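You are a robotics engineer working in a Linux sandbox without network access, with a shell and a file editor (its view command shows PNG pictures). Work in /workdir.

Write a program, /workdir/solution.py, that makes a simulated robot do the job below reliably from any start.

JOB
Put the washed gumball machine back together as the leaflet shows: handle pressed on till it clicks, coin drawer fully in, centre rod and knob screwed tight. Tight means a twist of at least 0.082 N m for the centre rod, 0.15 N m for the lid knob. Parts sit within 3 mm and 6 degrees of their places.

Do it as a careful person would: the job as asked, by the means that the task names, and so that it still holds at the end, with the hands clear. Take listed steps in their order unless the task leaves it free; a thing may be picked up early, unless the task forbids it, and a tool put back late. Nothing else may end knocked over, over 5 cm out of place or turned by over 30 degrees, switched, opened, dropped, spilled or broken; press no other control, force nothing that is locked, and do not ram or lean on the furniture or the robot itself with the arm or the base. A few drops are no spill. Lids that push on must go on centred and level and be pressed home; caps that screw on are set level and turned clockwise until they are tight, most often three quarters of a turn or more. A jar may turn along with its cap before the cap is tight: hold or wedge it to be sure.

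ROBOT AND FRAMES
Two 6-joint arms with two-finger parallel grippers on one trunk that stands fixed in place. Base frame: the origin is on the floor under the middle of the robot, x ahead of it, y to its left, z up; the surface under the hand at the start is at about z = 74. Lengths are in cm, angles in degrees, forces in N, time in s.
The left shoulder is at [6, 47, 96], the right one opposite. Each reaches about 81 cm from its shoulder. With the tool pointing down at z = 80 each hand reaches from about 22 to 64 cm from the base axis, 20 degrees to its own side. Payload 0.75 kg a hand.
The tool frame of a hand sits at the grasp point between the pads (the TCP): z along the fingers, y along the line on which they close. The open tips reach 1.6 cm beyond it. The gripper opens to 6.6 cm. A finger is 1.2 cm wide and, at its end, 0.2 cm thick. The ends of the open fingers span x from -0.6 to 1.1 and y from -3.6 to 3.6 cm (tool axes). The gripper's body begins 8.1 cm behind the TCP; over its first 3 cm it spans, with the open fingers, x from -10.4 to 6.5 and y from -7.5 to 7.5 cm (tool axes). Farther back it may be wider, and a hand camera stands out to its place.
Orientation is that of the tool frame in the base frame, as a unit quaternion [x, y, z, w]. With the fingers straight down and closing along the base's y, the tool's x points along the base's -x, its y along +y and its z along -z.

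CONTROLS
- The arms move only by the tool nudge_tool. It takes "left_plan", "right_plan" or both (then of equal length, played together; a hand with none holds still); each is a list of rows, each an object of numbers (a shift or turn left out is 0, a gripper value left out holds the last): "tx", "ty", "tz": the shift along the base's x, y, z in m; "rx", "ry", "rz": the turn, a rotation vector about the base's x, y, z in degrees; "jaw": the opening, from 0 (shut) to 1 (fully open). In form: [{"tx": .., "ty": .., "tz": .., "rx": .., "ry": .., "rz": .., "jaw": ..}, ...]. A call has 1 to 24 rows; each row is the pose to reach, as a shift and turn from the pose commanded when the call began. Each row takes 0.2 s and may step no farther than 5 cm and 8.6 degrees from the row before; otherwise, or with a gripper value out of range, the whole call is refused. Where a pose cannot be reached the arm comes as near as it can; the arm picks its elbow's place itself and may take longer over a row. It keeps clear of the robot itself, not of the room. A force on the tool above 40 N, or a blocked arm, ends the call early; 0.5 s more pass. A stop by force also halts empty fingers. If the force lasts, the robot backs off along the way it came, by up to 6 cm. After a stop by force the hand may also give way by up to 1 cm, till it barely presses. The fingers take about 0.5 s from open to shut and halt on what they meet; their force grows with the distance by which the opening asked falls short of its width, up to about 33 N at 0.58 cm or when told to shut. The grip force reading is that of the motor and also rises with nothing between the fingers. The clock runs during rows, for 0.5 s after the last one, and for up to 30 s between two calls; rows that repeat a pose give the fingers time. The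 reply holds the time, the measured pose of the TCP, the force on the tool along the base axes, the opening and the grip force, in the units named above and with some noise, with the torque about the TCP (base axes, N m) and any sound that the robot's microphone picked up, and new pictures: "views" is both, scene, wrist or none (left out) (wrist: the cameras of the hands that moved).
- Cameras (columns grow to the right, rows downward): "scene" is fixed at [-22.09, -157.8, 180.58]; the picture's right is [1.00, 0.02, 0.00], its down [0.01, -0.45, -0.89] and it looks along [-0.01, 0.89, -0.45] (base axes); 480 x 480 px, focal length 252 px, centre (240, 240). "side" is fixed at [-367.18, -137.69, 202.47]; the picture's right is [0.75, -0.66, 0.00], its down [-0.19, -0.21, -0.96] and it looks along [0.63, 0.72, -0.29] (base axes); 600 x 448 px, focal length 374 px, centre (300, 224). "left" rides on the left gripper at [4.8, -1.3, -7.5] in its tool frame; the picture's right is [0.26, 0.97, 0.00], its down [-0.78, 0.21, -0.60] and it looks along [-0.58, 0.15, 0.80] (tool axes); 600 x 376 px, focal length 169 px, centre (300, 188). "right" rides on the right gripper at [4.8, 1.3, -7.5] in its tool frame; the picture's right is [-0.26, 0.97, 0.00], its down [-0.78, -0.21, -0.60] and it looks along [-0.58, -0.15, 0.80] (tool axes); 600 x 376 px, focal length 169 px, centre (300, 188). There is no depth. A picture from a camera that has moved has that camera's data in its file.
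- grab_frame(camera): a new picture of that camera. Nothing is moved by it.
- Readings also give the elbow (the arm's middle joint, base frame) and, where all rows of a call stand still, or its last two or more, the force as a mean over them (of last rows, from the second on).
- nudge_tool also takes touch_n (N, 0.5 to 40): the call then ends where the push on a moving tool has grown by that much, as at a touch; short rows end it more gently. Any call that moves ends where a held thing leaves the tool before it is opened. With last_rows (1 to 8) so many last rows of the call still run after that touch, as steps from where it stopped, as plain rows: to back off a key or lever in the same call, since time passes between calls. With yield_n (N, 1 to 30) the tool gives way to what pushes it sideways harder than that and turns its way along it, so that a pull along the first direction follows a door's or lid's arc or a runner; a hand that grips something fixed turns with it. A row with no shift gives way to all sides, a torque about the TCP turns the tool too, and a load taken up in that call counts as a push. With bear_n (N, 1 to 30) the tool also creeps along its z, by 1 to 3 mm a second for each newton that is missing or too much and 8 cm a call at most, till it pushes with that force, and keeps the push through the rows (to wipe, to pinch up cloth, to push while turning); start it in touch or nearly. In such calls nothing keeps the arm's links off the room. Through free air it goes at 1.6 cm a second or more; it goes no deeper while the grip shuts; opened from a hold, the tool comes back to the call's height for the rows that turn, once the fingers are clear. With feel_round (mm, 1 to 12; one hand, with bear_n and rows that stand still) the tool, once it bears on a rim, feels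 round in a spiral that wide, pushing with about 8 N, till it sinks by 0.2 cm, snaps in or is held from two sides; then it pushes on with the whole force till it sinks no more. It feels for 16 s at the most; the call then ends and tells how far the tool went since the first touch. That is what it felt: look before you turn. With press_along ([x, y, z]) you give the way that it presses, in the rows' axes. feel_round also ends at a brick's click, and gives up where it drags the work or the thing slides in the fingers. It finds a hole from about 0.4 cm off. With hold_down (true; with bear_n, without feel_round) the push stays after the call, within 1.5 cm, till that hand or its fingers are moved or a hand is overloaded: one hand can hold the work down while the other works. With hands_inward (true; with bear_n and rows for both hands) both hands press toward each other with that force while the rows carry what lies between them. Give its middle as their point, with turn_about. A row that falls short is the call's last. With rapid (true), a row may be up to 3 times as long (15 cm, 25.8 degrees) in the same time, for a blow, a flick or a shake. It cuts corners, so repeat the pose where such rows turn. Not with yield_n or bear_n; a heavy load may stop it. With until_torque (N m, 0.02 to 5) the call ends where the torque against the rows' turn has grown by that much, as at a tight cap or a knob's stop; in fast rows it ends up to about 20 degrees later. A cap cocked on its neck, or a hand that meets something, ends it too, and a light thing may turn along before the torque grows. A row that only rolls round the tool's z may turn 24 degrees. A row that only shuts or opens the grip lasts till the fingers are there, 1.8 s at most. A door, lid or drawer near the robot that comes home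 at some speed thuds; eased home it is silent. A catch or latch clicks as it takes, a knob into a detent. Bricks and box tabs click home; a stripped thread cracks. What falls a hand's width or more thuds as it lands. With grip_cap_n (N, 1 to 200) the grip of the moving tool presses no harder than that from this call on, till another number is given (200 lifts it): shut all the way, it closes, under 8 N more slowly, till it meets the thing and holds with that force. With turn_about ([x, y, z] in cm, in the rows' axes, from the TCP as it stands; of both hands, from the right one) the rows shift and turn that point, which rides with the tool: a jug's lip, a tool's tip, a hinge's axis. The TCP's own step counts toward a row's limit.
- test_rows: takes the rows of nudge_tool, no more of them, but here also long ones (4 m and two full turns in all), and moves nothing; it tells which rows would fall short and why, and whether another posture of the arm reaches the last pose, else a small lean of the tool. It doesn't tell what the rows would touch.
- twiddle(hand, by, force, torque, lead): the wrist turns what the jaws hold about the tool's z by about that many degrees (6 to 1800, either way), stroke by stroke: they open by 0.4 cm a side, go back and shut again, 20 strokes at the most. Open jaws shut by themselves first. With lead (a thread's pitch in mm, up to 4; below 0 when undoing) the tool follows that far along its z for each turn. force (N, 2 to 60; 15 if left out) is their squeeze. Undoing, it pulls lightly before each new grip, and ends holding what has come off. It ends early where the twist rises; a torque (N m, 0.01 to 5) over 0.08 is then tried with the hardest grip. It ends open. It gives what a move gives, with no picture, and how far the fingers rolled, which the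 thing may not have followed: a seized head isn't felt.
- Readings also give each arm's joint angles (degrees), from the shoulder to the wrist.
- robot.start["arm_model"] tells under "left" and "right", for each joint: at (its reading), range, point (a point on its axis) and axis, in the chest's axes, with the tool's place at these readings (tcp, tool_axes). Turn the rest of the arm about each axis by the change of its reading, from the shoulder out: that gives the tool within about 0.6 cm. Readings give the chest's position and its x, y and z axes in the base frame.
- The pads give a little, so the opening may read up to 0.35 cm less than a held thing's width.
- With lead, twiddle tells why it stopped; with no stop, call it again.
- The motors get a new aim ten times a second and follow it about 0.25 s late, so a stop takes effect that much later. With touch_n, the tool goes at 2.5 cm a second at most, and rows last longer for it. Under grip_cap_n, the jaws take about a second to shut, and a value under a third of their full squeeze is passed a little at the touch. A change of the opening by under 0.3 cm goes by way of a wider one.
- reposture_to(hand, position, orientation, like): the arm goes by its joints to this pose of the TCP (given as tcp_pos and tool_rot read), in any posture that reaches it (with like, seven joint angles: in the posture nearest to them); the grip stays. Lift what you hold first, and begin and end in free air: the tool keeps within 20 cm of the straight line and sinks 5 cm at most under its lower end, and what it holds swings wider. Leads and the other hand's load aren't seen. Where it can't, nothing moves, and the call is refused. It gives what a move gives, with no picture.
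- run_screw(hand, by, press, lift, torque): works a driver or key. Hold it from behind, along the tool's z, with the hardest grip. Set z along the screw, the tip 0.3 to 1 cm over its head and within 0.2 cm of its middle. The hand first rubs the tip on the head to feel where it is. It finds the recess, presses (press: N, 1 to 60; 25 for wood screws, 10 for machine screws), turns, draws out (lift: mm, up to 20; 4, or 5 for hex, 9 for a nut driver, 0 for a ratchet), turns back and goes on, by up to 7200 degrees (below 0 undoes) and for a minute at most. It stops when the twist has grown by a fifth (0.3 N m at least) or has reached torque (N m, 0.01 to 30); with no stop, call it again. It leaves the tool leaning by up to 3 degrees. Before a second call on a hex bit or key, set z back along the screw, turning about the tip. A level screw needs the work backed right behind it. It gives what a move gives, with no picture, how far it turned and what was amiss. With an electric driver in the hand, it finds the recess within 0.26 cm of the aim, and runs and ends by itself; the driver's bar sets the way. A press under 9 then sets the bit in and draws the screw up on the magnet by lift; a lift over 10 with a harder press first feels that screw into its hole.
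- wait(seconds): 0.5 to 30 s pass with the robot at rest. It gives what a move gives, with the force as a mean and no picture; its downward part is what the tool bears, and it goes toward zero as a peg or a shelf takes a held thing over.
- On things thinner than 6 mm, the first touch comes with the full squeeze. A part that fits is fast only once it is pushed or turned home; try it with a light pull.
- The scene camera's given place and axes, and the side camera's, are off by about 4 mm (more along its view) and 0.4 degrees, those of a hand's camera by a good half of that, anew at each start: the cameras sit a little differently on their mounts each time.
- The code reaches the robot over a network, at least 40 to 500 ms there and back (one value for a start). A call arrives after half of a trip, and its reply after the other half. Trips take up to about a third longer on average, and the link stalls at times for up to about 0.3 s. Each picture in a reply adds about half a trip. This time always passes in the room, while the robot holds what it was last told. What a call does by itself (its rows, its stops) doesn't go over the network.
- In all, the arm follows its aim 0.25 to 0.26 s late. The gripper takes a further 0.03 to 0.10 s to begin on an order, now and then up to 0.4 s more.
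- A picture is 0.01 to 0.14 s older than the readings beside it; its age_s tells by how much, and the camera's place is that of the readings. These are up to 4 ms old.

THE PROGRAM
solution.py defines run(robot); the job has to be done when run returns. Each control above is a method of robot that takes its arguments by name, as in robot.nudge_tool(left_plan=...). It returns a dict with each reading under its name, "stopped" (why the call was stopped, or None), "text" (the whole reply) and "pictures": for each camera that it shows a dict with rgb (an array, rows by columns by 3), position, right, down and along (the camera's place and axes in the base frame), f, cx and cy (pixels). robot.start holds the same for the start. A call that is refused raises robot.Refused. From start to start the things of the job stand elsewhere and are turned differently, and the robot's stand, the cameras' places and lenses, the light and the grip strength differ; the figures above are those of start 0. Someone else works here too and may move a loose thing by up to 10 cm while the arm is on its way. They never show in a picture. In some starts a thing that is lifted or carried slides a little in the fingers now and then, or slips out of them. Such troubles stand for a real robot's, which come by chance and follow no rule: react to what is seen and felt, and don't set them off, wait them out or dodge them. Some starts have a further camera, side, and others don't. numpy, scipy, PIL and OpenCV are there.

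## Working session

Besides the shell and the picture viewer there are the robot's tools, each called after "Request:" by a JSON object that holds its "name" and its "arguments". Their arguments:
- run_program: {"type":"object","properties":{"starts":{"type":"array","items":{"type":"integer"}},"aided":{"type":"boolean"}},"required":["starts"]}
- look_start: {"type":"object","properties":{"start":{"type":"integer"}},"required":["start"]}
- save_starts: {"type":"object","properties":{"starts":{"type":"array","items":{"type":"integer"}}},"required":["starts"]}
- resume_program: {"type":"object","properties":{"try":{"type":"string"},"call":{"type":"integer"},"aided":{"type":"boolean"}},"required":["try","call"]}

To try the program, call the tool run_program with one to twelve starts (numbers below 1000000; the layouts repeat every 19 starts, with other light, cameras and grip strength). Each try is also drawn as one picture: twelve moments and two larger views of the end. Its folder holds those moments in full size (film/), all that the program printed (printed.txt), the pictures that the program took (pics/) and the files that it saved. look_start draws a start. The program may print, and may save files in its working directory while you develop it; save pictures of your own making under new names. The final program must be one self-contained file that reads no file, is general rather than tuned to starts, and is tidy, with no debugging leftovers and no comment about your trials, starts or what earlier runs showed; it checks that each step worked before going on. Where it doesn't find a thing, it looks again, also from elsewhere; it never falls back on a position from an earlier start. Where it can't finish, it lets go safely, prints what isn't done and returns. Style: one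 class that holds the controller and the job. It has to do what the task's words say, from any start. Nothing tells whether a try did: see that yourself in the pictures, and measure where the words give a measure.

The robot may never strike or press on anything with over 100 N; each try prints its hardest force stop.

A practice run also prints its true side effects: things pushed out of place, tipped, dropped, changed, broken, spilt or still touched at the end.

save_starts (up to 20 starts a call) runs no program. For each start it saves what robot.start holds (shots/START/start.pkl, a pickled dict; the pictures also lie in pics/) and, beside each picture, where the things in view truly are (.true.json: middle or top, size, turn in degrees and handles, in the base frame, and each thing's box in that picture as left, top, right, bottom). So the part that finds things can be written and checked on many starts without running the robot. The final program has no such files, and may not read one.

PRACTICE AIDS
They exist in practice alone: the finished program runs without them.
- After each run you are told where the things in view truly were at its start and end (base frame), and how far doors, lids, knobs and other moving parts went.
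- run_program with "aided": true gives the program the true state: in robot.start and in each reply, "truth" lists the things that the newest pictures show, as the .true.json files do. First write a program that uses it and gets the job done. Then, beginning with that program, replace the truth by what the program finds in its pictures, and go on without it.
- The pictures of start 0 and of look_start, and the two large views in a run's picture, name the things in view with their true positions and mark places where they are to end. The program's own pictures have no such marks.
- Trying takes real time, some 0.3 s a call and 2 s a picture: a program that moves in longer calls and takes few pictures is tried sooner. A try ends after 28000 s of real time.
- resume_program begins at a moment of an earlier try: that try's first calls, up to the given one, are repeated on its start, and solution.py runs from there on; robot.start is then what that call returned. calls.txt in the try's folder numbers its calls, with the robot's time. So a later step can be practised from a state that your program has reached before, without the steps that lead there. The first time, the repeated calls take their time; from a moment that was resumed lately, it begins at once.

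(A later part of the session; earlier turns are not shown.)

```bash
cd /workdir; cat src/i_handling.py src/k_finding.py
```

```text
    # ------------------------------------------------------------ picking up and putting down

    def sight(self, arm, name, doubt=None, needed=True):
        """Takes a picture and gives the part's pose; doubt tells how far it may have been pushed since the last look."""
        if doubt:
            self.new_spot(name, self.where(name), doubt)
        view = arm.view = self.picture(arm)
        if arm.held:
            self.check_held(view)
        if name in self.turn_evidence and not self.in_machine(name):
            self.check_turn(view, name)
        place, spot = self.measure(view, name), self.spots[name]
        if place is None and name == 'body' and arm.held not in HANGING:
            self.new_spot(name, self.where(name), (0.9, 0.9, 7))
            place = self.measure(view, name)
        if place is None:
            self.spots[name] = spot
            if needed:
                self.absences += [(name, self.where(name)[:3, 3])] * (name != 'body' and (name not in self.homes or self.in_machine(name)))
                self.lose(name, 'is not where it was')
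        if not arm.job:
            self.watch(view, name)
        return self.where(name) if place is None else place

    def check_held(self, view, doubt=None):
        arm = self.arms[view.side]
        if not self.measure_held(view, doubt) and arm.gap < 0.6 * arm.held_gap:
            self.lose_hold(arm)

    def take(self, name, plan):
        """Shuts the fingers on a part."""
        arm, grasp, self.views = plan.arm, plan.grasp, []
        if not self.other(arm).held:
            self.park(self.other(arm))
        self.travel(arm, plan.before, grasp.opening)
        for back in (1.8, 0):
            place = self.sight(arm, name) @ grasp.approach @ inverse(grasp.tool)
            if self.lost and not self.other(arm).held:
                raise RuntimeError('something has been moved')
            self.slide(arm, place @ grasp.tool @ shift(z=-back))
        self.settle(arm, place @ grasp.tool, within=0.08, tries=5)
        self.touched.add(name)
        if grasp.skew:  # gently at first, since a hard pinch on a slant would shoot the part away
            self.grip(arm, 0, 4)
        self.grip(arm, 0, 7 if grasp.skew and arm.gap > grasp.width + 0.25 else 200)
        arm.grasp = grasp
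        if not max(-0.45, 0.05 - grasp.width) < arm.gap - grasp.width < (0.8 if name in ('body', 'ring') else 0.35 + abs(grasp.skew) / 18):
            self.absences += [(name, self.where(name)[:3, 3])] * bool(self.in_machine(name))
            self.lose(name, 'was missed')
        pinch = pose(grasp.pinch)
        astray = step_between(pinch, inverse(self.tool(arm)) @ place @ grasp.tool @ pinch)
        if name != 'body':
            astray *= (1, 0, 1, 0, 1, 0)  # the fingers centre and square a light part
        if name == 'ring':
            astray[1] = np.sign(inverse(grasp.tool)[1, 3]) * min(grasp.width - arm.gap, 0) / 2  # a finger may rest on its ledge
        arm.hold = moved(pinch, astray) @ inverse(grasp.tool @ pinch)
        arm.held, arm.held_gap, arm.clearness = name, arm.gap, 0.6
        if grasp.skew and arm.gap > grasp.width + 0.05:  # it has jammed before it was turned square
            view, unturned = self.picture(arm), step_between(arm.hold, inverse(grasp.approach))
            fits = [self.fit_held(view, hold, spread(0.15, 2.5)) for hold in moved(arm.hold, np.outer(np.linspace(0, 1, 6), unturned))]
            arm.hold = max(fits, key=lambda found: found.evidence).hold

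    def pick(self, name, plan):
        arm, way = plan.arm, self.way_out(name)
        home = self.homes.get(name) if self.in_machine(name) else self.where(name)
        self.take(name, plan)
        self.homes[name] = home
        self.turn_evidence.pop(name, None)
        self.slide(arm, pose(way) @ self.tool(arm), pace=1, free=False)
        self.check_held(self.picture(arm), GRIPPED)

    def let_go(self, arm, spare=1.8, back=4):
        """Takes the load off the arm, opens the fingers and backs off."""
        self.follow(arm, self.angles(arm)[None], free=False)
        arm.held = arm.job = None
        self.grip(arm, arm.gap + spare)
        tools = self.tool(arm) @ shift(z=-np.linspace(0, back, 9))
        within_reach = np.cumprod(leeway(posture_near(arm.side, tools, self.angles(arm))) > -8).sum()
        self.slide(arm, tools[max(within_reach - 1, 0)], free=False)

    def put_down(self, arm, target, near):
        """Stands the held part on the table; near is a posture like the one needed above the target."""
        name = arm.held
        self.travel(arm, posture_near(arm.side, shift(z=3) @ target @ inverse(arm.hold), near))
        self.check_held(self.picture(arm))
        self.slide(arm, shift(z=0.5) @ target @ inverse(arm.hold), pace=1)
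        self.slide(arm, shift(z=-0.2) @ target @ inverse(arm.hold), pace=0.3, free=False)
        self.new_spot(name, self.tool(arm) @ arm.hold, (0.4, 0.4, 4), nearest_lie(name, target))
        self.let_go(arm)
        self.sight(arm, name)

    def move(self, name, plan):
        """Puts a part down elsewhere on the table."""
        if not np.isfinite(plan.cost):
            raise RuntimeError('the %s is out of reach' % PARTS[name].title)
        self.pick(name, plan)
        self.put_down(plan.arm, plan.target, plan.there)

    def drag(self, plan):
        """Draws the body over the table by its wall; it is too heavy to lift."""
        arm = plan.arm
        self.take('body', plan)
        for leg in np.array_split(plan.way[1:], -(-len(plan.way[1:]) // 5)):
            hold, path = arm.hold, [self.angles(arm)]
            for place in leg:
                path.append(posture_near(arm.side, place @ inverse(hold), path[-1]))
            going = self.follow(arm, self.paced(arm, np.array(path), 1), free=False)
            if not (self.measure_held(self.picture(arm), spread(0.3, 0.3, 0.1, 1.5, 1.5, 6)) and going):
                break
        now = self.tool(arm) @ arm.hold
        if 0.7 < norm((leg[-1] - now)[:2, 3]) < 3:
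            self.slide(arm, shift(*1.6 * (leg[-1] - now)[:2, 3]) @ self.tool(arm), pace=1, free=False)
        self.new_spot('body', self.tool(arm) @ arm.hold, (0.6, 0.6, 6))
        self.let_go(arm, 2)
        self.sight(arm, 'body')

    def bring_body(self, names):
        """Clears the way and drags the body to where these parts are easy to fit."""
        for _ in range(5):
            station = self.plan_station(names)
            if len(station.way) < 2:
                return
            for name in station.hits:
                self.move(name, self.plan_move(name, station.way[-1], np.c_[station.way[:, :2, 3], np.full(len(station.way), SWEEP)]))
            plan = self.plan_drag(station.way)
            if len(plan.way) < 2:
                raise RuntimeError('the body is out of reach')
            self.drag(plan)
            if norm((self.where('body') - station.way[-1])[:2, 3]) < 1.5 and abs(heading(inverse(self.where('body')) @ station.way[-1])) < 10:
                return

    def make_room(self, name, body=None):
        """Clears away what hinders taking a part, or fitting it into the body."""
        _, hits, circles = self.hindrances(name, body)
        for other in hits:
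            self.move(other, self.plan_move(other, self.where('body'), circles))

    def stand_up(self, name):
        for _ in range(5):
            if not self.tumbled(name):
                return
            if name == 'knob' and self.where(name)[2, 2] < -0.9:  # it is round, so any side can be the one to end on top
                places, grasp = self.where(name) @ spin(Z, ROUND), GRASPS[name][GRASPS[name].tool[:, 1, 2] < -0.6]
                cost = [self.takings(arm, name, places, grasp)[1].min(1) for arm in self.arms.values()]
                self.new_spot(name, places[np.min(cost, 0).argmin()], (0.3, 0.3, 3))
            self.make_room(name)
            self.move(name, self.plan_move(name, self.where('body')))
        raise RuntimeError('the %s does not stand up' % PARTS[name].title)

    def fetch(self, name):
        """Picks a part up so that it can be fitted; first clears the way, and puts it down in a better place if need be."""
        self.make_room(name, self.where('body'))
        self.make_room(name)
        if not any(np.isfinite(self.fittings(arm, name, self.where('body'))[2]).any() for arm in self.arms.values()):
            raise RuntimeError('there is no room to fit the %s' % PARTS[name].title)
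        for limit in (7, 10, 14, np.inf):
            plan = self.plan_fitting(name, self.where('body'))[0]
            if plan.cost < limit:
                break
            detour = self.plan_move(name, self.where('body'))
            if plan.cost < detour.cost + 2:
                break
            self.move(name, detour)
        if not np.isfinite(plan.cost):
            raise RuntimeError('no grasp takes the %s into the machine' % PARTS[name].title)
        self.setbacks.append((plan.arm.side, plan.grasp.tool.tobytes()))
        self.pick(name, plan)
        job = self.begin_job(name, plan)
        job.arm.hold = job.arm.hold @ spin(Z, job.grasp.about)
        if self.homes.get(name) is not None:
            self.homes[name] = self.homes[name] @ spin(Z, job.grasp.about)
        job.turn = job.turn @ job.seat @ spin(Z, job.grasp.about) @ inverse(job.seat)
        return job

    def begin_job(self, name, plan):
        plan.name, plan.door, plan.seat, plan.body, plan.arm.job = name, ENTRIES[name], PARTS[name].seat, self.where('body'), plan
        return plan

    # ------------------------------------------------------------ finding the parts

    def coverage(self, places):
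        return sum((clearness(view, self.camera(view), places) for view in self.views), np.zeros(len(places)))

    def overlook(self, arm, places):
        """Takes a picture from above, from where it adds most to what was seen of these places on the table."""
        self.park(self.other(arm))
        x, y, z, azimuth, roll, lean = self.random.uniform((20, -55, 20, 0, 0, 0), (68, 55, 34, 360, 360, 40), (6000, 6)).T
        tools = shift(x, y, TABLE + z) @ spin(Z, azimuth) @ spin(Y, 180 + lean) @ spin(Z, roll)
        q = postures(arm.side, tools)[0]
        tools, q = tools[leeway(q) > 6], q[leeway(q) > 6]
        gain = clearness(arm.lens, tools @ self.mount(arm), places) @ np.exp(-1.2 * self.coverage(places))
        cost = 0.25 * self.effort(arm, q) - 4 * np.log(gain + 1e-3)
        cost[self.clearance(arm, q, self.balls(arm, 0), self.obstacles())[1].min(1) < 4] = np.inf
        self.travel(arm, q[cost.argmin()], 0)
        self.views.append(self.picture(arm))

    def from_above(self, view, height=0.0, without=None):
        """Maps of a picture's tints at a height above the table, and of their weight, which is zero where known parts show."""
        camera = self.camera(view)
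        if not hasattr(view, 'tints'):
            view.tints = tints(view, camera)
        cells = CELLS + Z * (height + self.estimate[36] - TABLE)
        uv = pixels(view, carry(inverse(camera), cells))
        covered = np.zeros_like(view.mask)
        for name in self.lying() + self.fitted * (without != 'body'):
            if name not in (without, 'globe', 'ring', *self.lost):
                covered |= silhouette(view, PARTS[name].model, inverse(camera) @ self.where(name))
        weight = clearness(view, camera, cells) ** 2 * np.isfinite(view.tints[0, 0, 0])
        return np.nan_to_num(look_up(view.tints, uv)), weight * (look_up(covered, uv, cv2.INTER_NEAREST) == 0)

    def likely_places(self, name, within):
        """The places in a map at which the pictures look most like the part, with their likeness."""
        kind, match, other, seen = LOOKS[name], 0, 0, 0.03
        for view in self.views:
            tint, weight = self.from_above(view, kind.height, name)
            match += weight * np.exp(-0.5 * norm((tint - kind.tint) / kind.tolerance) ** 4)
            other += weight * (norm(tint / (0.6, 0.12, 0.12)) > 1)
            seen += weight
        match, other = match / seen, np.maximum((3 if PARTS[name].reach < 4 else 1) * match, other) / seen
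        likeness = disc_mean(match, kind.radius, kind.hole) - disc_mean(other, PARTS[name].reach + 3, PARTS[name].reach + 0.8)
        if name == 'rod':
            likeness = bar_mean(match, 10)
        peaks = within & (likeness > 0.02) & (likeness >= cv2.dilate(likeness, round_kernel(6)))
        best = np.argsort(-likeness[peaks])[:4]
        return list(zip(CELLS[peaks][best], likeness[peaks][best]))

    def examine(self, name, place, lies):
        """Fits the part near a place in the clearest pictures, in these lies and turned every way. Gives the best and its fits."""
        part, place = PARTS[name], np.r_[place[:2], TABLE]
        doubt = 1 if is_tumbled(lies[-1]) else 0.3 if name == 'rod' else 1.2 if name in ('body', 'globe', 'plate') else 0.7
        self.new_spot(name, pose(place), (doubt, doubt, 9), np.eye(4))
        near = place + np.outer([1, -1, 0, 0], X * part.reach) / 2 + np.outer([0, 0, 1, -1], Y * part.reach) / 2 + Z
        clear = np.array([clearness(view, self.camera(view), near).mean() for view in self.views])
        options = [SimpleNamespace(lie=lie, period=360 if is_tumbled(lie) else part.period or 1, angle=a, fits=[], evidence=0)
                   for lie in lies for a in np.arange(0, 360 if is_tumbled(lie) else part.period or 1, 30)]
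        for view in [self.views[k] for k in np.argsort(-clear)[:3] if clear[k] > 0.25 * clear.max()]:
            (seen,), (unsure,) = self.foresee(self.arms[view.side], view.read[None], name)
            unsure, blockers = unsure + seen_from(seen, READING_NOISE), self.blockers(view, name, seen)
            for option in options:
                turned, odd = spin(Z, option.angle) @ option.lie, is_tumbled(option.lie)
                found = fit(view, self.model_of(name), seen @ turned, seen_from(turned, unsure + odd * WOBBLE * (4 if name == 'rod' else 1)), blockers)
                if found.worth > -0.5:
                    option.angle += heading(inverse(seen) @ found.seen @ inverse(turned)) / (len(option.fits) + 1)
                    option.evidence += found.evidence - 0.04 * odd * found.weight
                    option.fits.append((view, found))
            ranked, options = sorted(options, key=lambda option: -option.evidence), []
            for option in ranked:
                if len(options) < 3 + 2 * len(lies) and all(
                        o.lie is not option.lie or abs(wrap(option.angle - o.angle, o.period)) > 12 for o in options):
                    options.append(option)
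        best = options[0]
        best.worth = np.average([0] + [f.worth for _, f in best.fits], weights=[8] + [f.weight for _, f in best.fits])
        best.place = pose(place) @ spin(Z, best.angle) @ best.lie
        alone = name == 'rod' or all(o.evidence < 0.87 * best.evidence for o in options[1:])
        best.sure = best.worth > (0.45 if alone else 0.6 if len(lies) > 1 else 1)
        return best

    def identify(self, name, within):
        """Looks for a part in the pictures at hand and gives it a spot if it is there. Tells whether that is beyond doubt."""
        old, results, lies = self.spots.get(name), [], PARTS[name].lies[:None if name in self.touched else 1]
        for other in self.lying():
            if other not in (name, *self.lost):
                within = within & ~around(self.middle(other), 0.6 * (PARTS[other].reach + PARTS[name].reach))
        places = self.likely_places(name, within)
        if old and within[around(self.middle(name), 1)].any() and all(norm(place - self.middle(name)) > 1.5 for place, _ in places):
            places.append((self.middle(name), 0.1))
        places = [(*found, lies[name == 'rod':]) for found in places]
        if name == 'rod' and 'rest' in self.spots:
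            places.insert(0, (self.middle('rest'), 0.3, lies[:1]))
        for place, likeness, possible in places:
            bonus = 0.5 * min(likeness, 0.5)
            if possible and all(result.score < 0.8 + bonus for result in results):
                results.append(self.examine(name, place, possible))
                results[-1].score = results[-1].worth + bonus
        best = max(results, key=lambda result: result.score, default=None)
        if best is None or best.worth < 0.33:
            self.spots.pop(name, None)
            if old:
                self.spots[name] = old
            return False
        self.new_spot(name, best.place, (2, 2, 12), best.lie)
        self.lost.discard(name)
        self.turn_evidence.pop(name, None)
        if PARTS[name].period == 360 and not is_tumbled(best.lie):
            self.turn_evidence[name] = np.array([12., 0, 0, 0])
        for view, found in best.fits:
            if convincing(found):
                self.record(view, name, found)
        return best.sure

    def survey(self):
        """Looks over the table and finds the parts; doubtful ones count as lost, to be looked for more closely."""
        for arm in self.arms.values():
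            half = (np.abs(CELLS[..., 0] - 50) < 30) & (np.abs(CELLS[..., 1] + 28 * SIDES[arm.side]) < 34)
            for _ in range(6):
                self.overlook(arm, CELLS[::8, ::8][half[::8, ::8]])
        self.lost = {name for name in LOOKS if not self.identify(name, WORK_AREA)}

    def look_closely(self, name):
        """Tells from near views, taken from several sides, how a part lies that may have tumbled."""
        place, views = self.middle(name), []
        arm = min(self.arms.values(), key=lambda arm: norm(shoulder(arm.side) - place) + 99 * bool(arm.held))
        self.park(self.other(arm))
        for _ in range(4):
            seen_sides = sum((unit((self.camera(view)[:3, 3] - place) * (1, 1, 0)) for view in views), 0.5 * Z)
            if self.look_at(arm, place + Z, -seen_sides if name != 'rod' else Z - seen_sides / 2):
                views.append(self.picture(arm))
        self.views = views or self.views
        self.identify(name, around(place, 3))
        if name == 'rod' and self.tumbled(name):
            self.find_ends()
        if name == 'knob':
            self.find_hole(arm)

    def find_ends(self):
        """The lying rod's long edges fit as well if it is shifted along itself or turned end for end; its ends decide."""
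        model, flip, places, lead = PARTS['rod'].model, shift(z=6.775) @ spin(X, 180) @ shift(z=-6.775), [], 0
        for view in self.views:
            def evidence(seen):
                return judged(view, model, seen, NO_FACES).evidence

            (seen,), (doubt,) = self.foresee(self.arms[view.side], view.read[None], 'rod')
            doubt += self.wobble('rod')
            seen = max(fit(view, model, seen, doubt).seen @ shift(z=np.arange(-4, 4, 0.1)), key=evidence)
            for seen in (fit(view, model, seen, doubt).seen, fit(view, model, seen @ flip, seen_from(flip, doubt)).seen @ flip):
                lead += evidence(seen @ flip) - evidence(seen)
                places.append(self.camera(view) @ seen)
        middles = carry(np.array(places), 7 * Z)
        place = places[norm(middles[:, None] - middles).sum(1).argmin()]
        self.new_spot('rod', place @ flip if lead > 0 else place, (0.3, 0.3, 2))

    def find_hole(self, arm):
        """The knob's outline hardly tells its ends apart; the dark hole in its underside does."""
        flip, lead, axis = shift(z=0.9) @ spin(Y, 180) @ shift(z=-0.9), 0, self.where('knob')[:3, 2]
        for side in (3, -3) if abs(axis[2]) < 0.5 else ():
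            if self.look_at(arm, self.middle('knob') + Z, side * axis):
                self.views.append(self.picture(arm))
        for view, (sign, turned) in product(self.views, ((1, flip), (-1, np.eye(4)))):
            (seen,), (doubt,) = self.foresee(self.arms[view.side], view.read[None], 'knob')
            seen = fit(view, PARTS['knob'].model, seen @ turned, seen_from(turned, doubt + self.wobble('knob'))).seen
            facing, uv = unit(seen[:3, 3]) @ seen[:3, 2], pixels(view, carry(seen, np.array([arc(0.12, 0), arc(0.75, 0)])))
            if facing > 0.3 and not look_up(view.mask, uv, cv2.INTER_NEAREST).any():
                middle, rim = look_up(view.image, uv).mean(-1) + 5
                lead += sign * facing * np.clip(np.log(np.percentile(rim, 20) / middle.mean()) - 0.2, -0.3, 0.4)
        if lead > 0:
            self.new_spot('knob', self.where('knob') @ flip, (0.3, 0.3, 6), nearest_lie('knob', self.where('knob') @ flip))

    def find(self, name):
        """Looks for a lost part: first near its last place, then ever more widely."""
        last = next((self.middle(known) for known in (name, 'rest')[:1 + (name == 'rod')] if known in self.spots), None)
        allowed = WORK_AREA & (sum(around(place, 5) for other, place in self.absences if other == name) < 2)
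        if name in self.touched:
            allowed &= CELLS[..., 0] < self.backdrop[0, 3] + 1
        carried = name == self.under_way and name in self.homes
        if carried and norm(last - self.middle('body')) < SWEEP + 4 and allowed[around(last, 1)].any() and self.find_in_machine(name):
            return
        for radius in (8, 14, 14, 14, 24, 24, 24, 24) * (last is not None) + (200,) * 10:
            if name not in self.lost and radius > 14:
                break
            area = WORK_AREA & (last is None or around(last, radius))
            places = CELLS[area][::1 + area.sum() // 300]
            least_seen = places[(self.coverage(places) + 0.01 * norm(places - places.mean(0))).argmin()]
            self.overlook(self.arms['left' if least_seen[1] > 0 else 'right'], places)
            if self.identify(name, allowed & (last is None or around(last, radius + 6))):
                break
        if name in self.lost and not (carried and self.find_in_machine(name)):
            self.absences = []
            raise RuntimeError('the %s is nowhere to be seen' % PARTS[name].title)
        if name in self.touched and len(PARTS[name].lies) > 1 and not self.in_machine(name):
            self.look_closely(name)
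        if name == 'rest' and 'rod' in self.lying():
            self.lost.add('rod')

    def map_table(self):
        """Works out where things may be put down, and blocks off the other things that stand on the table."""
        bare, strange, seen = 0, 0, 0.003
        for view in self.views:
            tint, weight = self.from_above(view)
            bare += weight * looks_bare(tint)
            strange += weight * (norm(tint / (1.3, 0.5, 0.75)) > 1)
            seen += weight
        profile = bare[:, 90:-90].sum(1) / seen[:, 90:-90].sum(1)
        edge = np.convolve(profile, np.repeat([1, -1], 8), 'same')[:60].argmax()
        zones = [np.any([around(self.where(name)[:3, 3], PARTS[name].reach + extra) for name in self.spots], 0) for extra in (1.5, 4)]
        free = cv2.morphologyEx(((bare > 0.5 * seen) | zones[0]).astype(np.uint8), cv2.MORPH_CLOSE, round_kernel(6))
        things = ((strange > 0.6 * seen) & ~zones[1]).astype(np.uint8)
        free[:edge + 1] = things[:edge + 3] = 0
        self.table_room = CELL * cv2.distanceTransform(free, cv2.DIST_L2, 5)
        self.backdrop, self.unknown = shift(max(self.where(name)[0, 3] for name in self.spots) + 9, 0, TABLE) @ spin(Y, 25), []
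        things = cv2.morphologyEx(things, cv2.MORPH_OPEN, round_kernel(3))
        for height, cells in ((4, things), (10.5, cv2.erode(things, round_kernel(8)))):
            for i, j in product(range(0, cells.shape[0], 24), range(0, cells.shape[1], 24)):
                tile = CELLS[i:i + 24, j:j + 24][cells[i:i + 24, j:j + 24] > 0]
                if len(tile) > 8:
                    self.unknown.append(solid(*np.transpose([tile.min(0), tile.max(0)])[:2], (TABLE, TABLE + height)))

    def watch(self, view, but):
        """Notes the parts that are no longer at their places, where the picture shows bare table."""
        camera, tint = self.camera(view), None
        for name in set(self.lying()) - self.lost - {but, 'rod'}:
            kind, place = LOOKS[name], self.where(name)
            points = carry(place, arc(max(0.6 * kind.radius, kind.hole + 0.7), kind.height, pieces=16))
            if not self.in_machine(name) and norm((place - camera)[:3, 3]) < 36 and (clearness(view, camera, points) > 0.25).mean() > 0.8:
                tint = tints(view, camera) if tint is None else tint
                if looks_bare(look_up(tint, pixels(view, carry(inverse(camera), points)))).mean() > 0.6 and self.measure(view, name) is None:
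                    self.lost.add(name)
                    self.views = []

    def calibrate(self, arm):
        """Looks at the body from the postures that tell most about the arm's errors."""
        self.park(self.other(arm))
        done = []
        for _ in range(3):
            q = self.viewpoints(arm, carry(self.where('body'), 5 * Z), [19, 24, 32], [35, 50, 65, 80], margin=3)[0]
            q = q[self.random.permutation(len(q))[:120]]
            if not len(q):
                return
            seen, doubt = self.foresee(arm, self.readings_for(arm, q), 'body')
            noise = np.array([seen_from(s, READING_NOISE) + spread(0.02, 0.1) for s in seen])
            gain = np.log(np.linalg.det(np.eye(6) + np.linalg.inv(noise) @ doubt))
            done.append(q[(self.effort(arm, q) - gain + 0.15 * norm(seen[:, :3, 3]) + sum(5 * (norm(q - d) < 40) for d in done)).argmin()])
            self.travel(arm, done[-1])
            self.sight(arm, 'body')
            for name in set(self.lying()) - self.lost - {'body'}:
                if norm((self.where(name) - self.camera(arm.view))[:3, 3]) < 28:
                    self.measure(arm.view, name)
```

```bash
cd /workdir; cat dev/devbase.py dev/common.py dev/xm.py; grep -v -E "head pan|   fit |offset|examine" runs/035_start3/notes.txt | tail -90 | cut -c1-200
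```

```text
# ======== development only
import pickle, sys, time, traceback
np.set_printoptions(precision=2, suppress=True, linewidth=220)
NAMES={'gumball machine body':'body','coin drawer':'drawer','gumball chute':'chute','coin plate':'plate','turning handle':'handle','dispensing wheel':'wheel','baffle plate':'baffle','centre rod':'rod','globe ring':'ring','gumball globe':'globe','globe lid':'lid','lid knob':'knob','rod rest':'rest','leaflet':'leaflet'}
_LOG=[]; _REC=[]; _WR=[]; _OUT=[]; _DEV=SimpleNamespace(me=None,calls=0,truth={},pics=0)
def note(*a):
    me=_DEV.me
    _OUT.append('[%d c%d p%d] '%(me.reply['time_s'] if me and hasattr(me,'reply') else 0,_DEV.calls,_DEV.pics)+' '.join(('%.2f'%x if isinstance(x,(float,np.floating)) else str(x)) for x in a))
def true_pose(t):
    n=NAMES.get(t['name'],t['name'])
    return pose((t['centre'][0],t['centre'][1],t['foot_top_z'][0]))@spin(Z,t['yaw'])@shift(0,.4*(n=='body'))
class Spy:
    def __init__(s,robot): s.r=robot; s.start=robot.start; s.Refused=robot.Refused; s.keep(robot.start)
    def keep(s,r):
        for t in r.get('truth') or []: _DEV.truth[NAMES.get(t['name'],t['name'])]=t
        _DEV.now={NAMES.get(t['name'],t['name']):t for t in r.get('truth') or []}
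    def __getattr__(s,k):
        def f(*a,**kw):
            _DEV.calls+=1
            r=getattr(s.r,k)(*a,**kw)
            if k=='grab_frame':
                s.keep(r); _DEV.pics+=1; _DEV.rgb=r['pictures'][kw['camera']]
            extra=[l for l in r['text'].split('\n') if l and not l.startswith(('time_s','left_','right_','chest','left joints','right joints','truth','stops so far','head pan'))]
            if k!='grab_frame' and (extra or r['stopped']): note('  <%s>'%k,(' / '.join(extra) or r['stopped']).replace('(the readings are from after the stop)','')[:300])
            return r
        return f
_fit=fit
def fit(view,model,expected,doubt,blockers=NO_FACES):
    if sys._getframe(1).f_code.co_name=='examine': return _fit(view,model,expected,doubt,blockers)
    t=time.process_time(); f=_fit(view,model,expected,doubt,blockers)
    me=_DEV.me; name=next((k for k,p in PARTS.items() if p.model is model),'machine' if model is getattr(me,'machine',None) else 'other')
    if hasattr(view,'entry'):
        view.entry['fits'].append(dict(name=name,fitted=list(me.fitted),expected=expected,doubt=doubt,seen=f.seen,score=f.worth,worth=f.worth,evidence=f.evidence,blockers=blockers.astype('f2'),uv=edges_in(view,model,f.seen,blockers).uv.astype('f4'),knowledge=f.knowledge))
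    note('   fit',name,'pic',getattr(view,'number',-1),'score',f.worth,'weight',f.weight,'share',f.share,'off',step_between(expected,f.seen),'sd',np.sqrt(np.diag(doubt)).round(1))
    return f
class Dev(Assembler):
    def __init__(self,robot):
        _DEV.me=self; super().__init__(robot)
    def picture(self,arm):
        view=super().picture(arm); view.number=len(_LOG)
        view.entry=dict(side=arm.side,rgb=cv2.imencode('.png',_DEV.rgb['rgb'])[1],f=view.focal,centre=view.centre,read=view.read,gap=arm.gap,mount=self.mount(arm),camera=self.camera(view),truth=_DEV.now,fits=[],held=arm.held,hold=getattr(arm,'hold',None),call=_DEV.calls,lead=arm.aim-arm.read)
        _LOG.append(view.entry); return view
    def learn_friction(self,arm,way,shortfall,distance):
        _REC.append(dict(side=arm.side,way=way,short=shortfall,dist=distance,read=arm.read,fr=arm.friction.copy(),g=gravity_loads(arm.side,arm.read),held=arm.held)); super().learn_friction(arm,way,shortfall,distance)
    def send(self,arm,*a,**k):
        ok=super().send(arm,*a,**k); _WR.append(dict(side=arm.side,rows=np.array(a[0],'f4'),aim=arm.aim,read=arm.read,known=arm.aim_known,F=self.reply[arm.side+'_contact_force'],M=self.reply[arm.side+'_moment'],held=arm.held,ok=ok,call=_DEV.calls)); return ok
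    def offset(self,job,point=(0,0,0)):
        o=super().offset(job,point); note('     offset',sys._getframe(1).f_code.co_name,o,rotvec(inverse(job.body)@self.tool(job.arm)@job.arm.hold@inverse(job.seat)).round(1),(np.array(self.reply[job.arm.side+'_contact_force'])@job.body[:3,:3]).round(0)); return o
    def report(self,trouble):
        tb=traceback.extract_tb(trouble.__traceback__); note('TROUBLE',trouble,' < '.join('%s'%f.name for f in tb[::-1][:5])); print('T%d'%self.reply['time_s'],trouble)
    def roll(self,arm,angle,*a,**k):
        b=arm.read[5]; r=super().roll(arm,angle,*a,**k)
        if sys._getframe(1).f_code.co_name=='screw': note('    roll',angle,k,r,abs(arm.read[5]-b),'gap',arm.gap,'m',-np.array(self.reply[arm.side+'_moment'])@self.tool(arm)[:3,2])
        return r
    def stroke(self,arm):
        a=arm.read[5]; r=super().stroke(arm); note('    stroke',r,abs(arm.read[5]-a),'z',self.tool(arm)[2,3]-self.estimate[36],'gap',arm.gap); return r
    def move(self,name,plan):
        note('MOVE',name,plan.cost,getattr(plan,'target',np.eye(4))[:2,3],'up',getattr(plan,'target',np.eye(4))[2,:3]); super().move(name,plan); self.tell(name)
    def drag(self,plan):
        e=plan.way[-1]; note('DRAG',plan.arm.side,e[:2,3],heading(e),plan.cost); super().drag(plan); note('  now',self.where('body')[:2,3],heading(self.where('body'))); self.tell('body')
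    def take(self,name,plan):
        note('  take',name,plan.arm.side,'lean',plan.grasp.lean,'cost',getattr(plan,'cost',0)); super().take(name,plan); note('    gap',plan.arm.gap,'of',plan.grasp.width)
    def fetch(self,name):
        job=super().fetch(name); note('  fetched',name,'hold',step_between(inverse(job.grasp.tool)@spin(Z,job.grasp.about),job.arm.hold)); return job
    def inspect(self,arm,name,*a):
        r=super().inspect(arm,name,*a); note('  inspected',name,r); trel(name); return r
    def find(self,name):
        note('FIND',name); super().find(name); note('  found',self.where(name)[:3,3],heading(self.where(name))); self.tell(name)
    def identify(self,name,within):
        c=time.process_time(); r=super().identify(name,within); t=_DEV.truth.get(name)
        if name in self.touched and name not in self.lost:
            note('  identify',name,r,'lie',[k for k,l in enumerate(PARTS[name].lies) if np.array_equal(l,self.spots[name].lie)],self.middle(name)[:2],self.estimate[self.spots[name].at[2]],'views',[getattr(v,'number',0) for v in self.views],'cpu',time.process_time()-c)
        elif name in self.spots and t and name not in self.lost:
            d=step_between(true_pose(t),self.where(name)); a=abs(wrap(d[5],PARTS[name].period)) if PARTS[name].period and name!='rod' else 0
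            if norm(d[:2])>2.5 or a>10 or not r: note('  identify',name,r,d)
        else: note('  identify',name,r)
        return r
    def examine(self,name,place,lies):
        r=super().examine(name,place,lies)
        if name in self.touched: note('     examine',place[:2],'worth',r.worth,'ev',r.evidence,'lie',[k for k,l in enumerate(PARTS[name].lies) if l is r.lie],r.angle)
        return r
    def lose(self,name,why):
        note('  gaps',[a.gap for a in self.arms.values()]); super().lose(name,why)
    def stir(self,*a):
        note('    stir'); super().stir(*a)
    def install(self,name,*a):
        note('INSTALL',name); super().install(name,*a); note('DONE',name)
    def from_truth(self):
        for n,t in _DEV.truth.items():
            if n in PARTS and n not in self.spots: self.new_spot(n,true_pose(t),(.5,.5,4),lie=shift(z=.9*(n=='rod')))
    def tell(self,*names):
        for n in names:
            t=_DEV.now.get(n)
            if t: note('   truth',n,t['centre'],'yaw',t['yaw'],'tilt',t['tilt'],t['foot_top_z'])
def checkpoint(label,**extra):
    me=_DEV.me; note('CHECKPOINT',label,'call',_DEV.calls)
    pickle.dump((_DEV.calls,_DEV.truth,{k:v for k,v in me.__dict__.items() if k not in('robot','reply') and not callable(v)},extra),open('cp_%s.pkl'%label,'wb'))
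def restore(robot,path):
    import glob
    me=Dev.__new__(Dev); _DEV.me=me; _DEV.calls,_DEV.truth,state,_DEV.extra=pickle.load(open(glob.glob('/workdir/runs/'+path+'.pkl')[0],'rb')); me.__dict__.update(state); me.robot=Spy(robot)
    if 'right_tcp_pos' in robot.start: me.take_readings(robot.start)
    else: me.take_readings(me.robot.wait(seconds=.5))
    return me
def dev_run(robot,job,resume=None):
    t0=time.time(); me=None
    try:
        me=restore(robot,resume) if resume else Dev(Spy(robot)); job(me)
    except Exception: note('EXC',' < '.join('%s:%d'%(f.name,f.lineno) for f in traceback.extract_tb(sys.exc_info()[2])[::-1]),repr(sys.exc_info()[1])); print('EXC',repr(sys.exc_info()[1]))
    note('real',time.time()-t0,'cpu',time.process_time())
    open('notes.txt','w').write('\n'.join(_OUT)+'\n')
    pickle.dump(dict(log=_LOG,rec=_REC,wr=_WR,state=me and {k:v for k,v in me.__dict__.items() if k not in('robot','machine','reply','survey','views') and not callable(v)}),open('log.pkl','wb'))
def area(me):
    P=np.array([me.where(n)[:2,3] for n in me.spots]); a,b=P.min(0)-5,P.max(0)+5; a[0]=min(a[0],24); me.work_area=np.array([a,(b[0]-8,a[1]),(b[0]-8,b[1]),(a[0],b[1])],np.float32)
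def true_backdrop(t): return shift(t['centre'][0]-7,0,74)@spin(Y,25)

def trel(name):
    b,t=_DEV.now.get('body'),_DEV.now.get(name)
    if b and t: note('      TRUE',name,'in body',carry(inverse(true_pose(b)),t['centre']),'yaw',wrap(t['yaw']-b['yaw']),'tilt',t['tilt'],'body',b['centre'],b['yaw'],b['tilt'])
STAGES=STAGES[-1:]
_push=Assembler.push_home; _fetch=Assembler.fetch; DONE=set()
def push_home(me,job):
    if job.name in DONE or job.name not in me.spoil: return _push(me,job)
    DONE.add(job.name); a=me.dice.uniform(0,7); r=me.dice.uniform(.6,1.1)*(.5 if job.name in('wheel','baffle','lid') else 1); aside=r*np.array([np.cos(a),np.sin(a),0]); g=job.door.gates[0]
    note('SPOIL',job.name,aside)
    me.slide(job.arm,me.aimed(job,g+.5),free=False); me.slide(job.arm,me.aimed(job,g+.5,aside)); me.slide(job.arm,me.aimed(job,g-.1,aside),pace=.3,free=False)
def fetch(me,name):
    job=_fetch(me,name)
    if name=='knob' and name not in DONE:
        DONE.add(name); arm=job.arm; note('SPOIL knob'); me.slide(arm,shift(z=6)@me.tool(arm)@spin(X,30)); arm.held=None; me.grip(arm,arm.gap+2); arm.held=name; me.lose_hold(arm)
    return job
Assembler.push_home=push_home; Assembler.fetch=fetch
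def job(me):
    me.dice=np.random.default_rng(int(me.robot.start['right_tcp_pos'][0]*100)); me.spoil=('ring','globe','lid','wheel','baffle'); me.work()
def run(robot): dev_run(robot,job)
[1626 c686 p156]   <nudge_tool> left hand out of reach, approached as far as the arm can: row 8 (row 8: joint 5 at its end (1 is at the shoulder); short by 0.8 cm and 1.0 degrees)
[1629 c688 p156]   <nudge_tool> left hand out of reach, approached as far as the arm can: row 8 (row 8: joint 5 at its end (1 is at the shoulder); short by 0.8 cm and 1.0 degrees)
[1633 c690 p156]   <nudge_tool> left hand out of reach, approached as far as the arm can: row 7 (row 7: joint 5 at its end (1 is at the shoulder); short by 0.3 cm and 1.0 degrees)
[1636 c692 p156]   <nudge_tool> stopped in row 5 (left hand): the force on the tool passed its limit at 40 N ; the commanded pose is now the measured one
[1639 c694 p156]   <nudge_tool> left hand out of reach, approached as far as the arm can: row 9 (row 9: joint 5 at its end (1 is at the shoulder); short by 0.3 cm and 1.0 degrees)
[1641 c695 p157]     stir
[1644 c696 p157] TROUBLE SVD did not converge _raise_linalgerror_svd_nonconvergence < svd < scipy.spatial.transform._rotation.Rotation.from_matrix < rotvec < step_between
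[1650 c700 p157]   <nudge_tool> left hand out of reach, approached as far as the arm can: row 1 (row 1: joint 5 at its end (1 is at the shoulder); short by 0.4 cm and 1.0 degrees)
[1651 c700 p157] FIND body
[1652 c702 p157]   <nudge_tool> heard: thud
[1656 c703 p158]   identify body False lie [0] [36.59 12.66] 82.45 views [157] cpu 22.04
[1683 c705 p159]   identify body False lie [0] [38.4  10.41] 82.44 views [157, 158] cpu 24.02
[1712 c707 p160]   identify body False lie [0] [38.4  10.41] 82.48 views [157, 158, 159] cpu 11.50
[1729 c709 p161]   identify body False lie [0] [38.46 10.49] 82.46 views [157, 158, 159, 160] cpu 10.65
[1729 c709 p161]   found [38.46 10.49 73.75] 82.46
[1729 c709 p161]    truth body [39.2, 10.6, 78.5] yaw 83.00 tilt 0 [74.0, 83.0]
[1729 c709 p161] FIND lid
[1744 c711 p162]   inspected lid [ 0.01  0.14  0.17  0.4   0.93 -1.51]
[1744 c711 p162]       TRUE lid in body [29.63 19.26  1.1 ] yaw -112.00 tilt 180 body [39.2, 10.6, 78.5] 83.00 0
[1744 c711 p162]   found [38.24 10.63 92.35] 83.00
[1744 c711 p162]    truth lid [23.3, 42.4, 75.1] yaw -29.00 tilt 180 [74.0, 76.3]
[1744 c711 p162] INSTALL lid
[1744 c711 p162] DONE lid
[1744 c711 p162] INSTALL knob
[1744 c711 p162] MOVE knob 4.75 [36.93 -1.43] up [0. 0. 1.]
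[1744 c711 p162]   take knob right lean 10.00 cost 4.75
[1768 c720 p164]     gap 2.49 of 2.56
[1795 c732 p167]    truth knob [37.7, -1.0, 74.9] yaw 77.00 tilt 0 [74.0, 75.8]
[1795 c732 p167]   take knob left lean 0.00 cost 3.57
[1820 c741 p169]     gap 2.54 of 2.56
[1822 c743 p170] SPOIL knob
[1829 c745 p170]   gaps [4.33, 4.51]
[1829 c745 p170] TROUBLE the lid knob slipped out of the fingers lose < lose < lose_hold < fetch < fetch
[1834 c748 p170] FIND knob
[1845 c752 p172]   inspected knob None
[1845 c752 p172]       TRUE knob in body [-18.33   6.11   1.3 ] yaw -126.00 tilt 87 body [39.2, 10.6, 78.5] 83.00 0
[1860 c755 p173]   identify knob True lie [1] [29.86 -7.17] -33.37 views [172] cpu 4.22
[1889 c765 p177]   identify knob True lie [1] [29.92 -6.92] -31.74 views [173, 174, 175, 176] cpu 3.84
[1905 c770 p179]   found [29.44 -7.68 75.02] 148.26
[1905 c770 p179]    truth knob [30.5, -6.8, 75.3] yaw -43.00 tilt 87 [73.6, 77.0]
[1905 c770 p179] MOVE drawer 4.86 [36.44 37.11] up [0. 0. 1.]
[1905 c770 p179]   take drawer left lean 10.00 cost 4.86
[1921 c774 p180]   gaps [6.58, 5.79]
[1921 c774 p180] TROUBLE the coin drawer is not where it was lose < lose < sight < take < take
[1927 c777 p180] FIND body
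[1932 c779 p181]   identify body False lie [0] [38.37 10.45] 82.63 views [180] cpu 7.65
[1944 c781 p182]   identify body False lie [0] [38.29 10.44] 82.58 views [180, 181] cpu 10.22
[1958 c783 p183]   identify body False lie [0] [38.27 10.46] 82.59 views [180, 181, 182] cpu 14.29
[1976 c785 p184]   identify body False lie [0] [38.35 10.44] 82.59 views [180, 181, 182, 183] cpu 14.57
[1976 c785 p184]   found [38.35 10.44 73.75] 82.59
[1976 c785 p184]    truth body [39.2, 10.6, 78.5] yaw 83.00 tilt 0 [74.0, 83.0]
[1976 c785 p184] FIND drawer
[2001 c788 p185]   found [ 26.72 -12.92  73.75] -121.30
[2001 c788 p185]    truth drawer [27.3, -12.8, 75.3] yaw -121.00 tilt 0 [74.0, 76.7]
[2001 c788 p185] FIND knob
[2008 c790 p186]   identify knob True lie [1] [30.06 -6.56] 148.02 views [180, 181, 182, 183, 184, 185] cpu 3.03
[2031 c798 p190]   identify knob True lie [1] [29.88 -6.94] -33.02 views [186, 187, 188, 189] cpu 3.80
[2049 c803 p192]   found [30.37 -6.18 75.03] -33.02
[2049 c803 p192]    truth knob [30.5, -6.8, 75.3] yaw -43.00 tilt 87 [73.6, 77.0]
[2049 c803 p192] MOVE knob 11.76 [ 31.54 -31.11] up [0. 1. 0.]
[2049 c803 p192]   take knob right lean 75.00 cost 11.76
[2069 c811 p194]     gap 2.53 of 2.56
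[2091 c822 p197]    truth knob [32.9, -31.2, 75.3] yaw 55.00 tilt 87 [73.6, 77.0]
[2091 c822 p197] MOVE knob 7.38 [31.59 -4.73] up [0. 0. 1.]
[2091 c822 p197]   take knob right lean 30.00 cost 7.38
[2107 c830 p199]     gap 2.50 of 2.56
[2132 c841 p202]    truth knob [32.3, -4.5, 74.9] yaw 149.00 tilt 0 [74.0, 75.8]
[2132 c841 p202] INSTALL knob
[2132 c841 p202]   take knob left lean 0.00 cost 2.09
[2160 c853 p204]     gap 2.46 of 2.56
[2163 c855 p205]   fetched knob hold [-0.01  0.01 -0.    0.01  0.89 -0.13]
[2206 c868 p207]     stroke True 290.45 z 23.16 gap 2.47
[2242 c880 p208]     stroke True 299.84 z 22.97 gap 2.42
[2275 c892 p209]     stroke True 298.92 z 22.96 gap 2.53
[2306 c903 p210]     stroke True 298.91 z 22.99 gap 2.53
[2330 c912 p211]   <nudge_tool> stopped in row 14 (left hand): the torque grew by the amount asked; the commanded pose is now the measured one
[2334 c912 p211]     stroke False 265.59 z 23.06 gap 2.50
[2336 c913 p211]     roll 42.44 {} True 41.43 gap 2.42 m 0.11
[2358 c923 p212]   <nudge_tool> stopped in row 3 (left hand): the torque grew by the amount asked; the commanded pose is now the measured one
[2359 c923 p212]     stroke False 4.47 z 23.03 gap 2.48
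[2361 c924 p212]     roll 45 {} True 43.53 gap 2.41 m 0.17
[2379 c934 p213]   <nudge_tool> stopped in row 2 (left hand): the torque grew by the amount asked; the commanded pose is now the measured one
[2380 c934 p213]     stroke False 1.75 z 22.97 gap 2.54
[2382 c935 p213]     roll 45 {} True 44.10 gap 2.54 m 0.16
[2398 c945 p214]   <nudge_tool> stopped in row 8 (left hand): the torque grew by the amount asked; the commanded pose is now the measured one
[2401 c945 p214]     roll 25 {'until_torque': 0.16} False 4.74 gap 2.48 m -0.25
[2408 c950 p215]   inspected knob [ 0.04  0.01 -0.03  0.37  0.29  0.11]
[2408 c950 p215]       TRUE knob in body [-0.04  0.01 21.8 ] yaw -45.00 tilt 0 body [38.1, 10.3, 78.5] 70.00 0
[2408 c950 p215] DONE knob
[2420 c951 p215] real 2747.85 cpu 452.71
```

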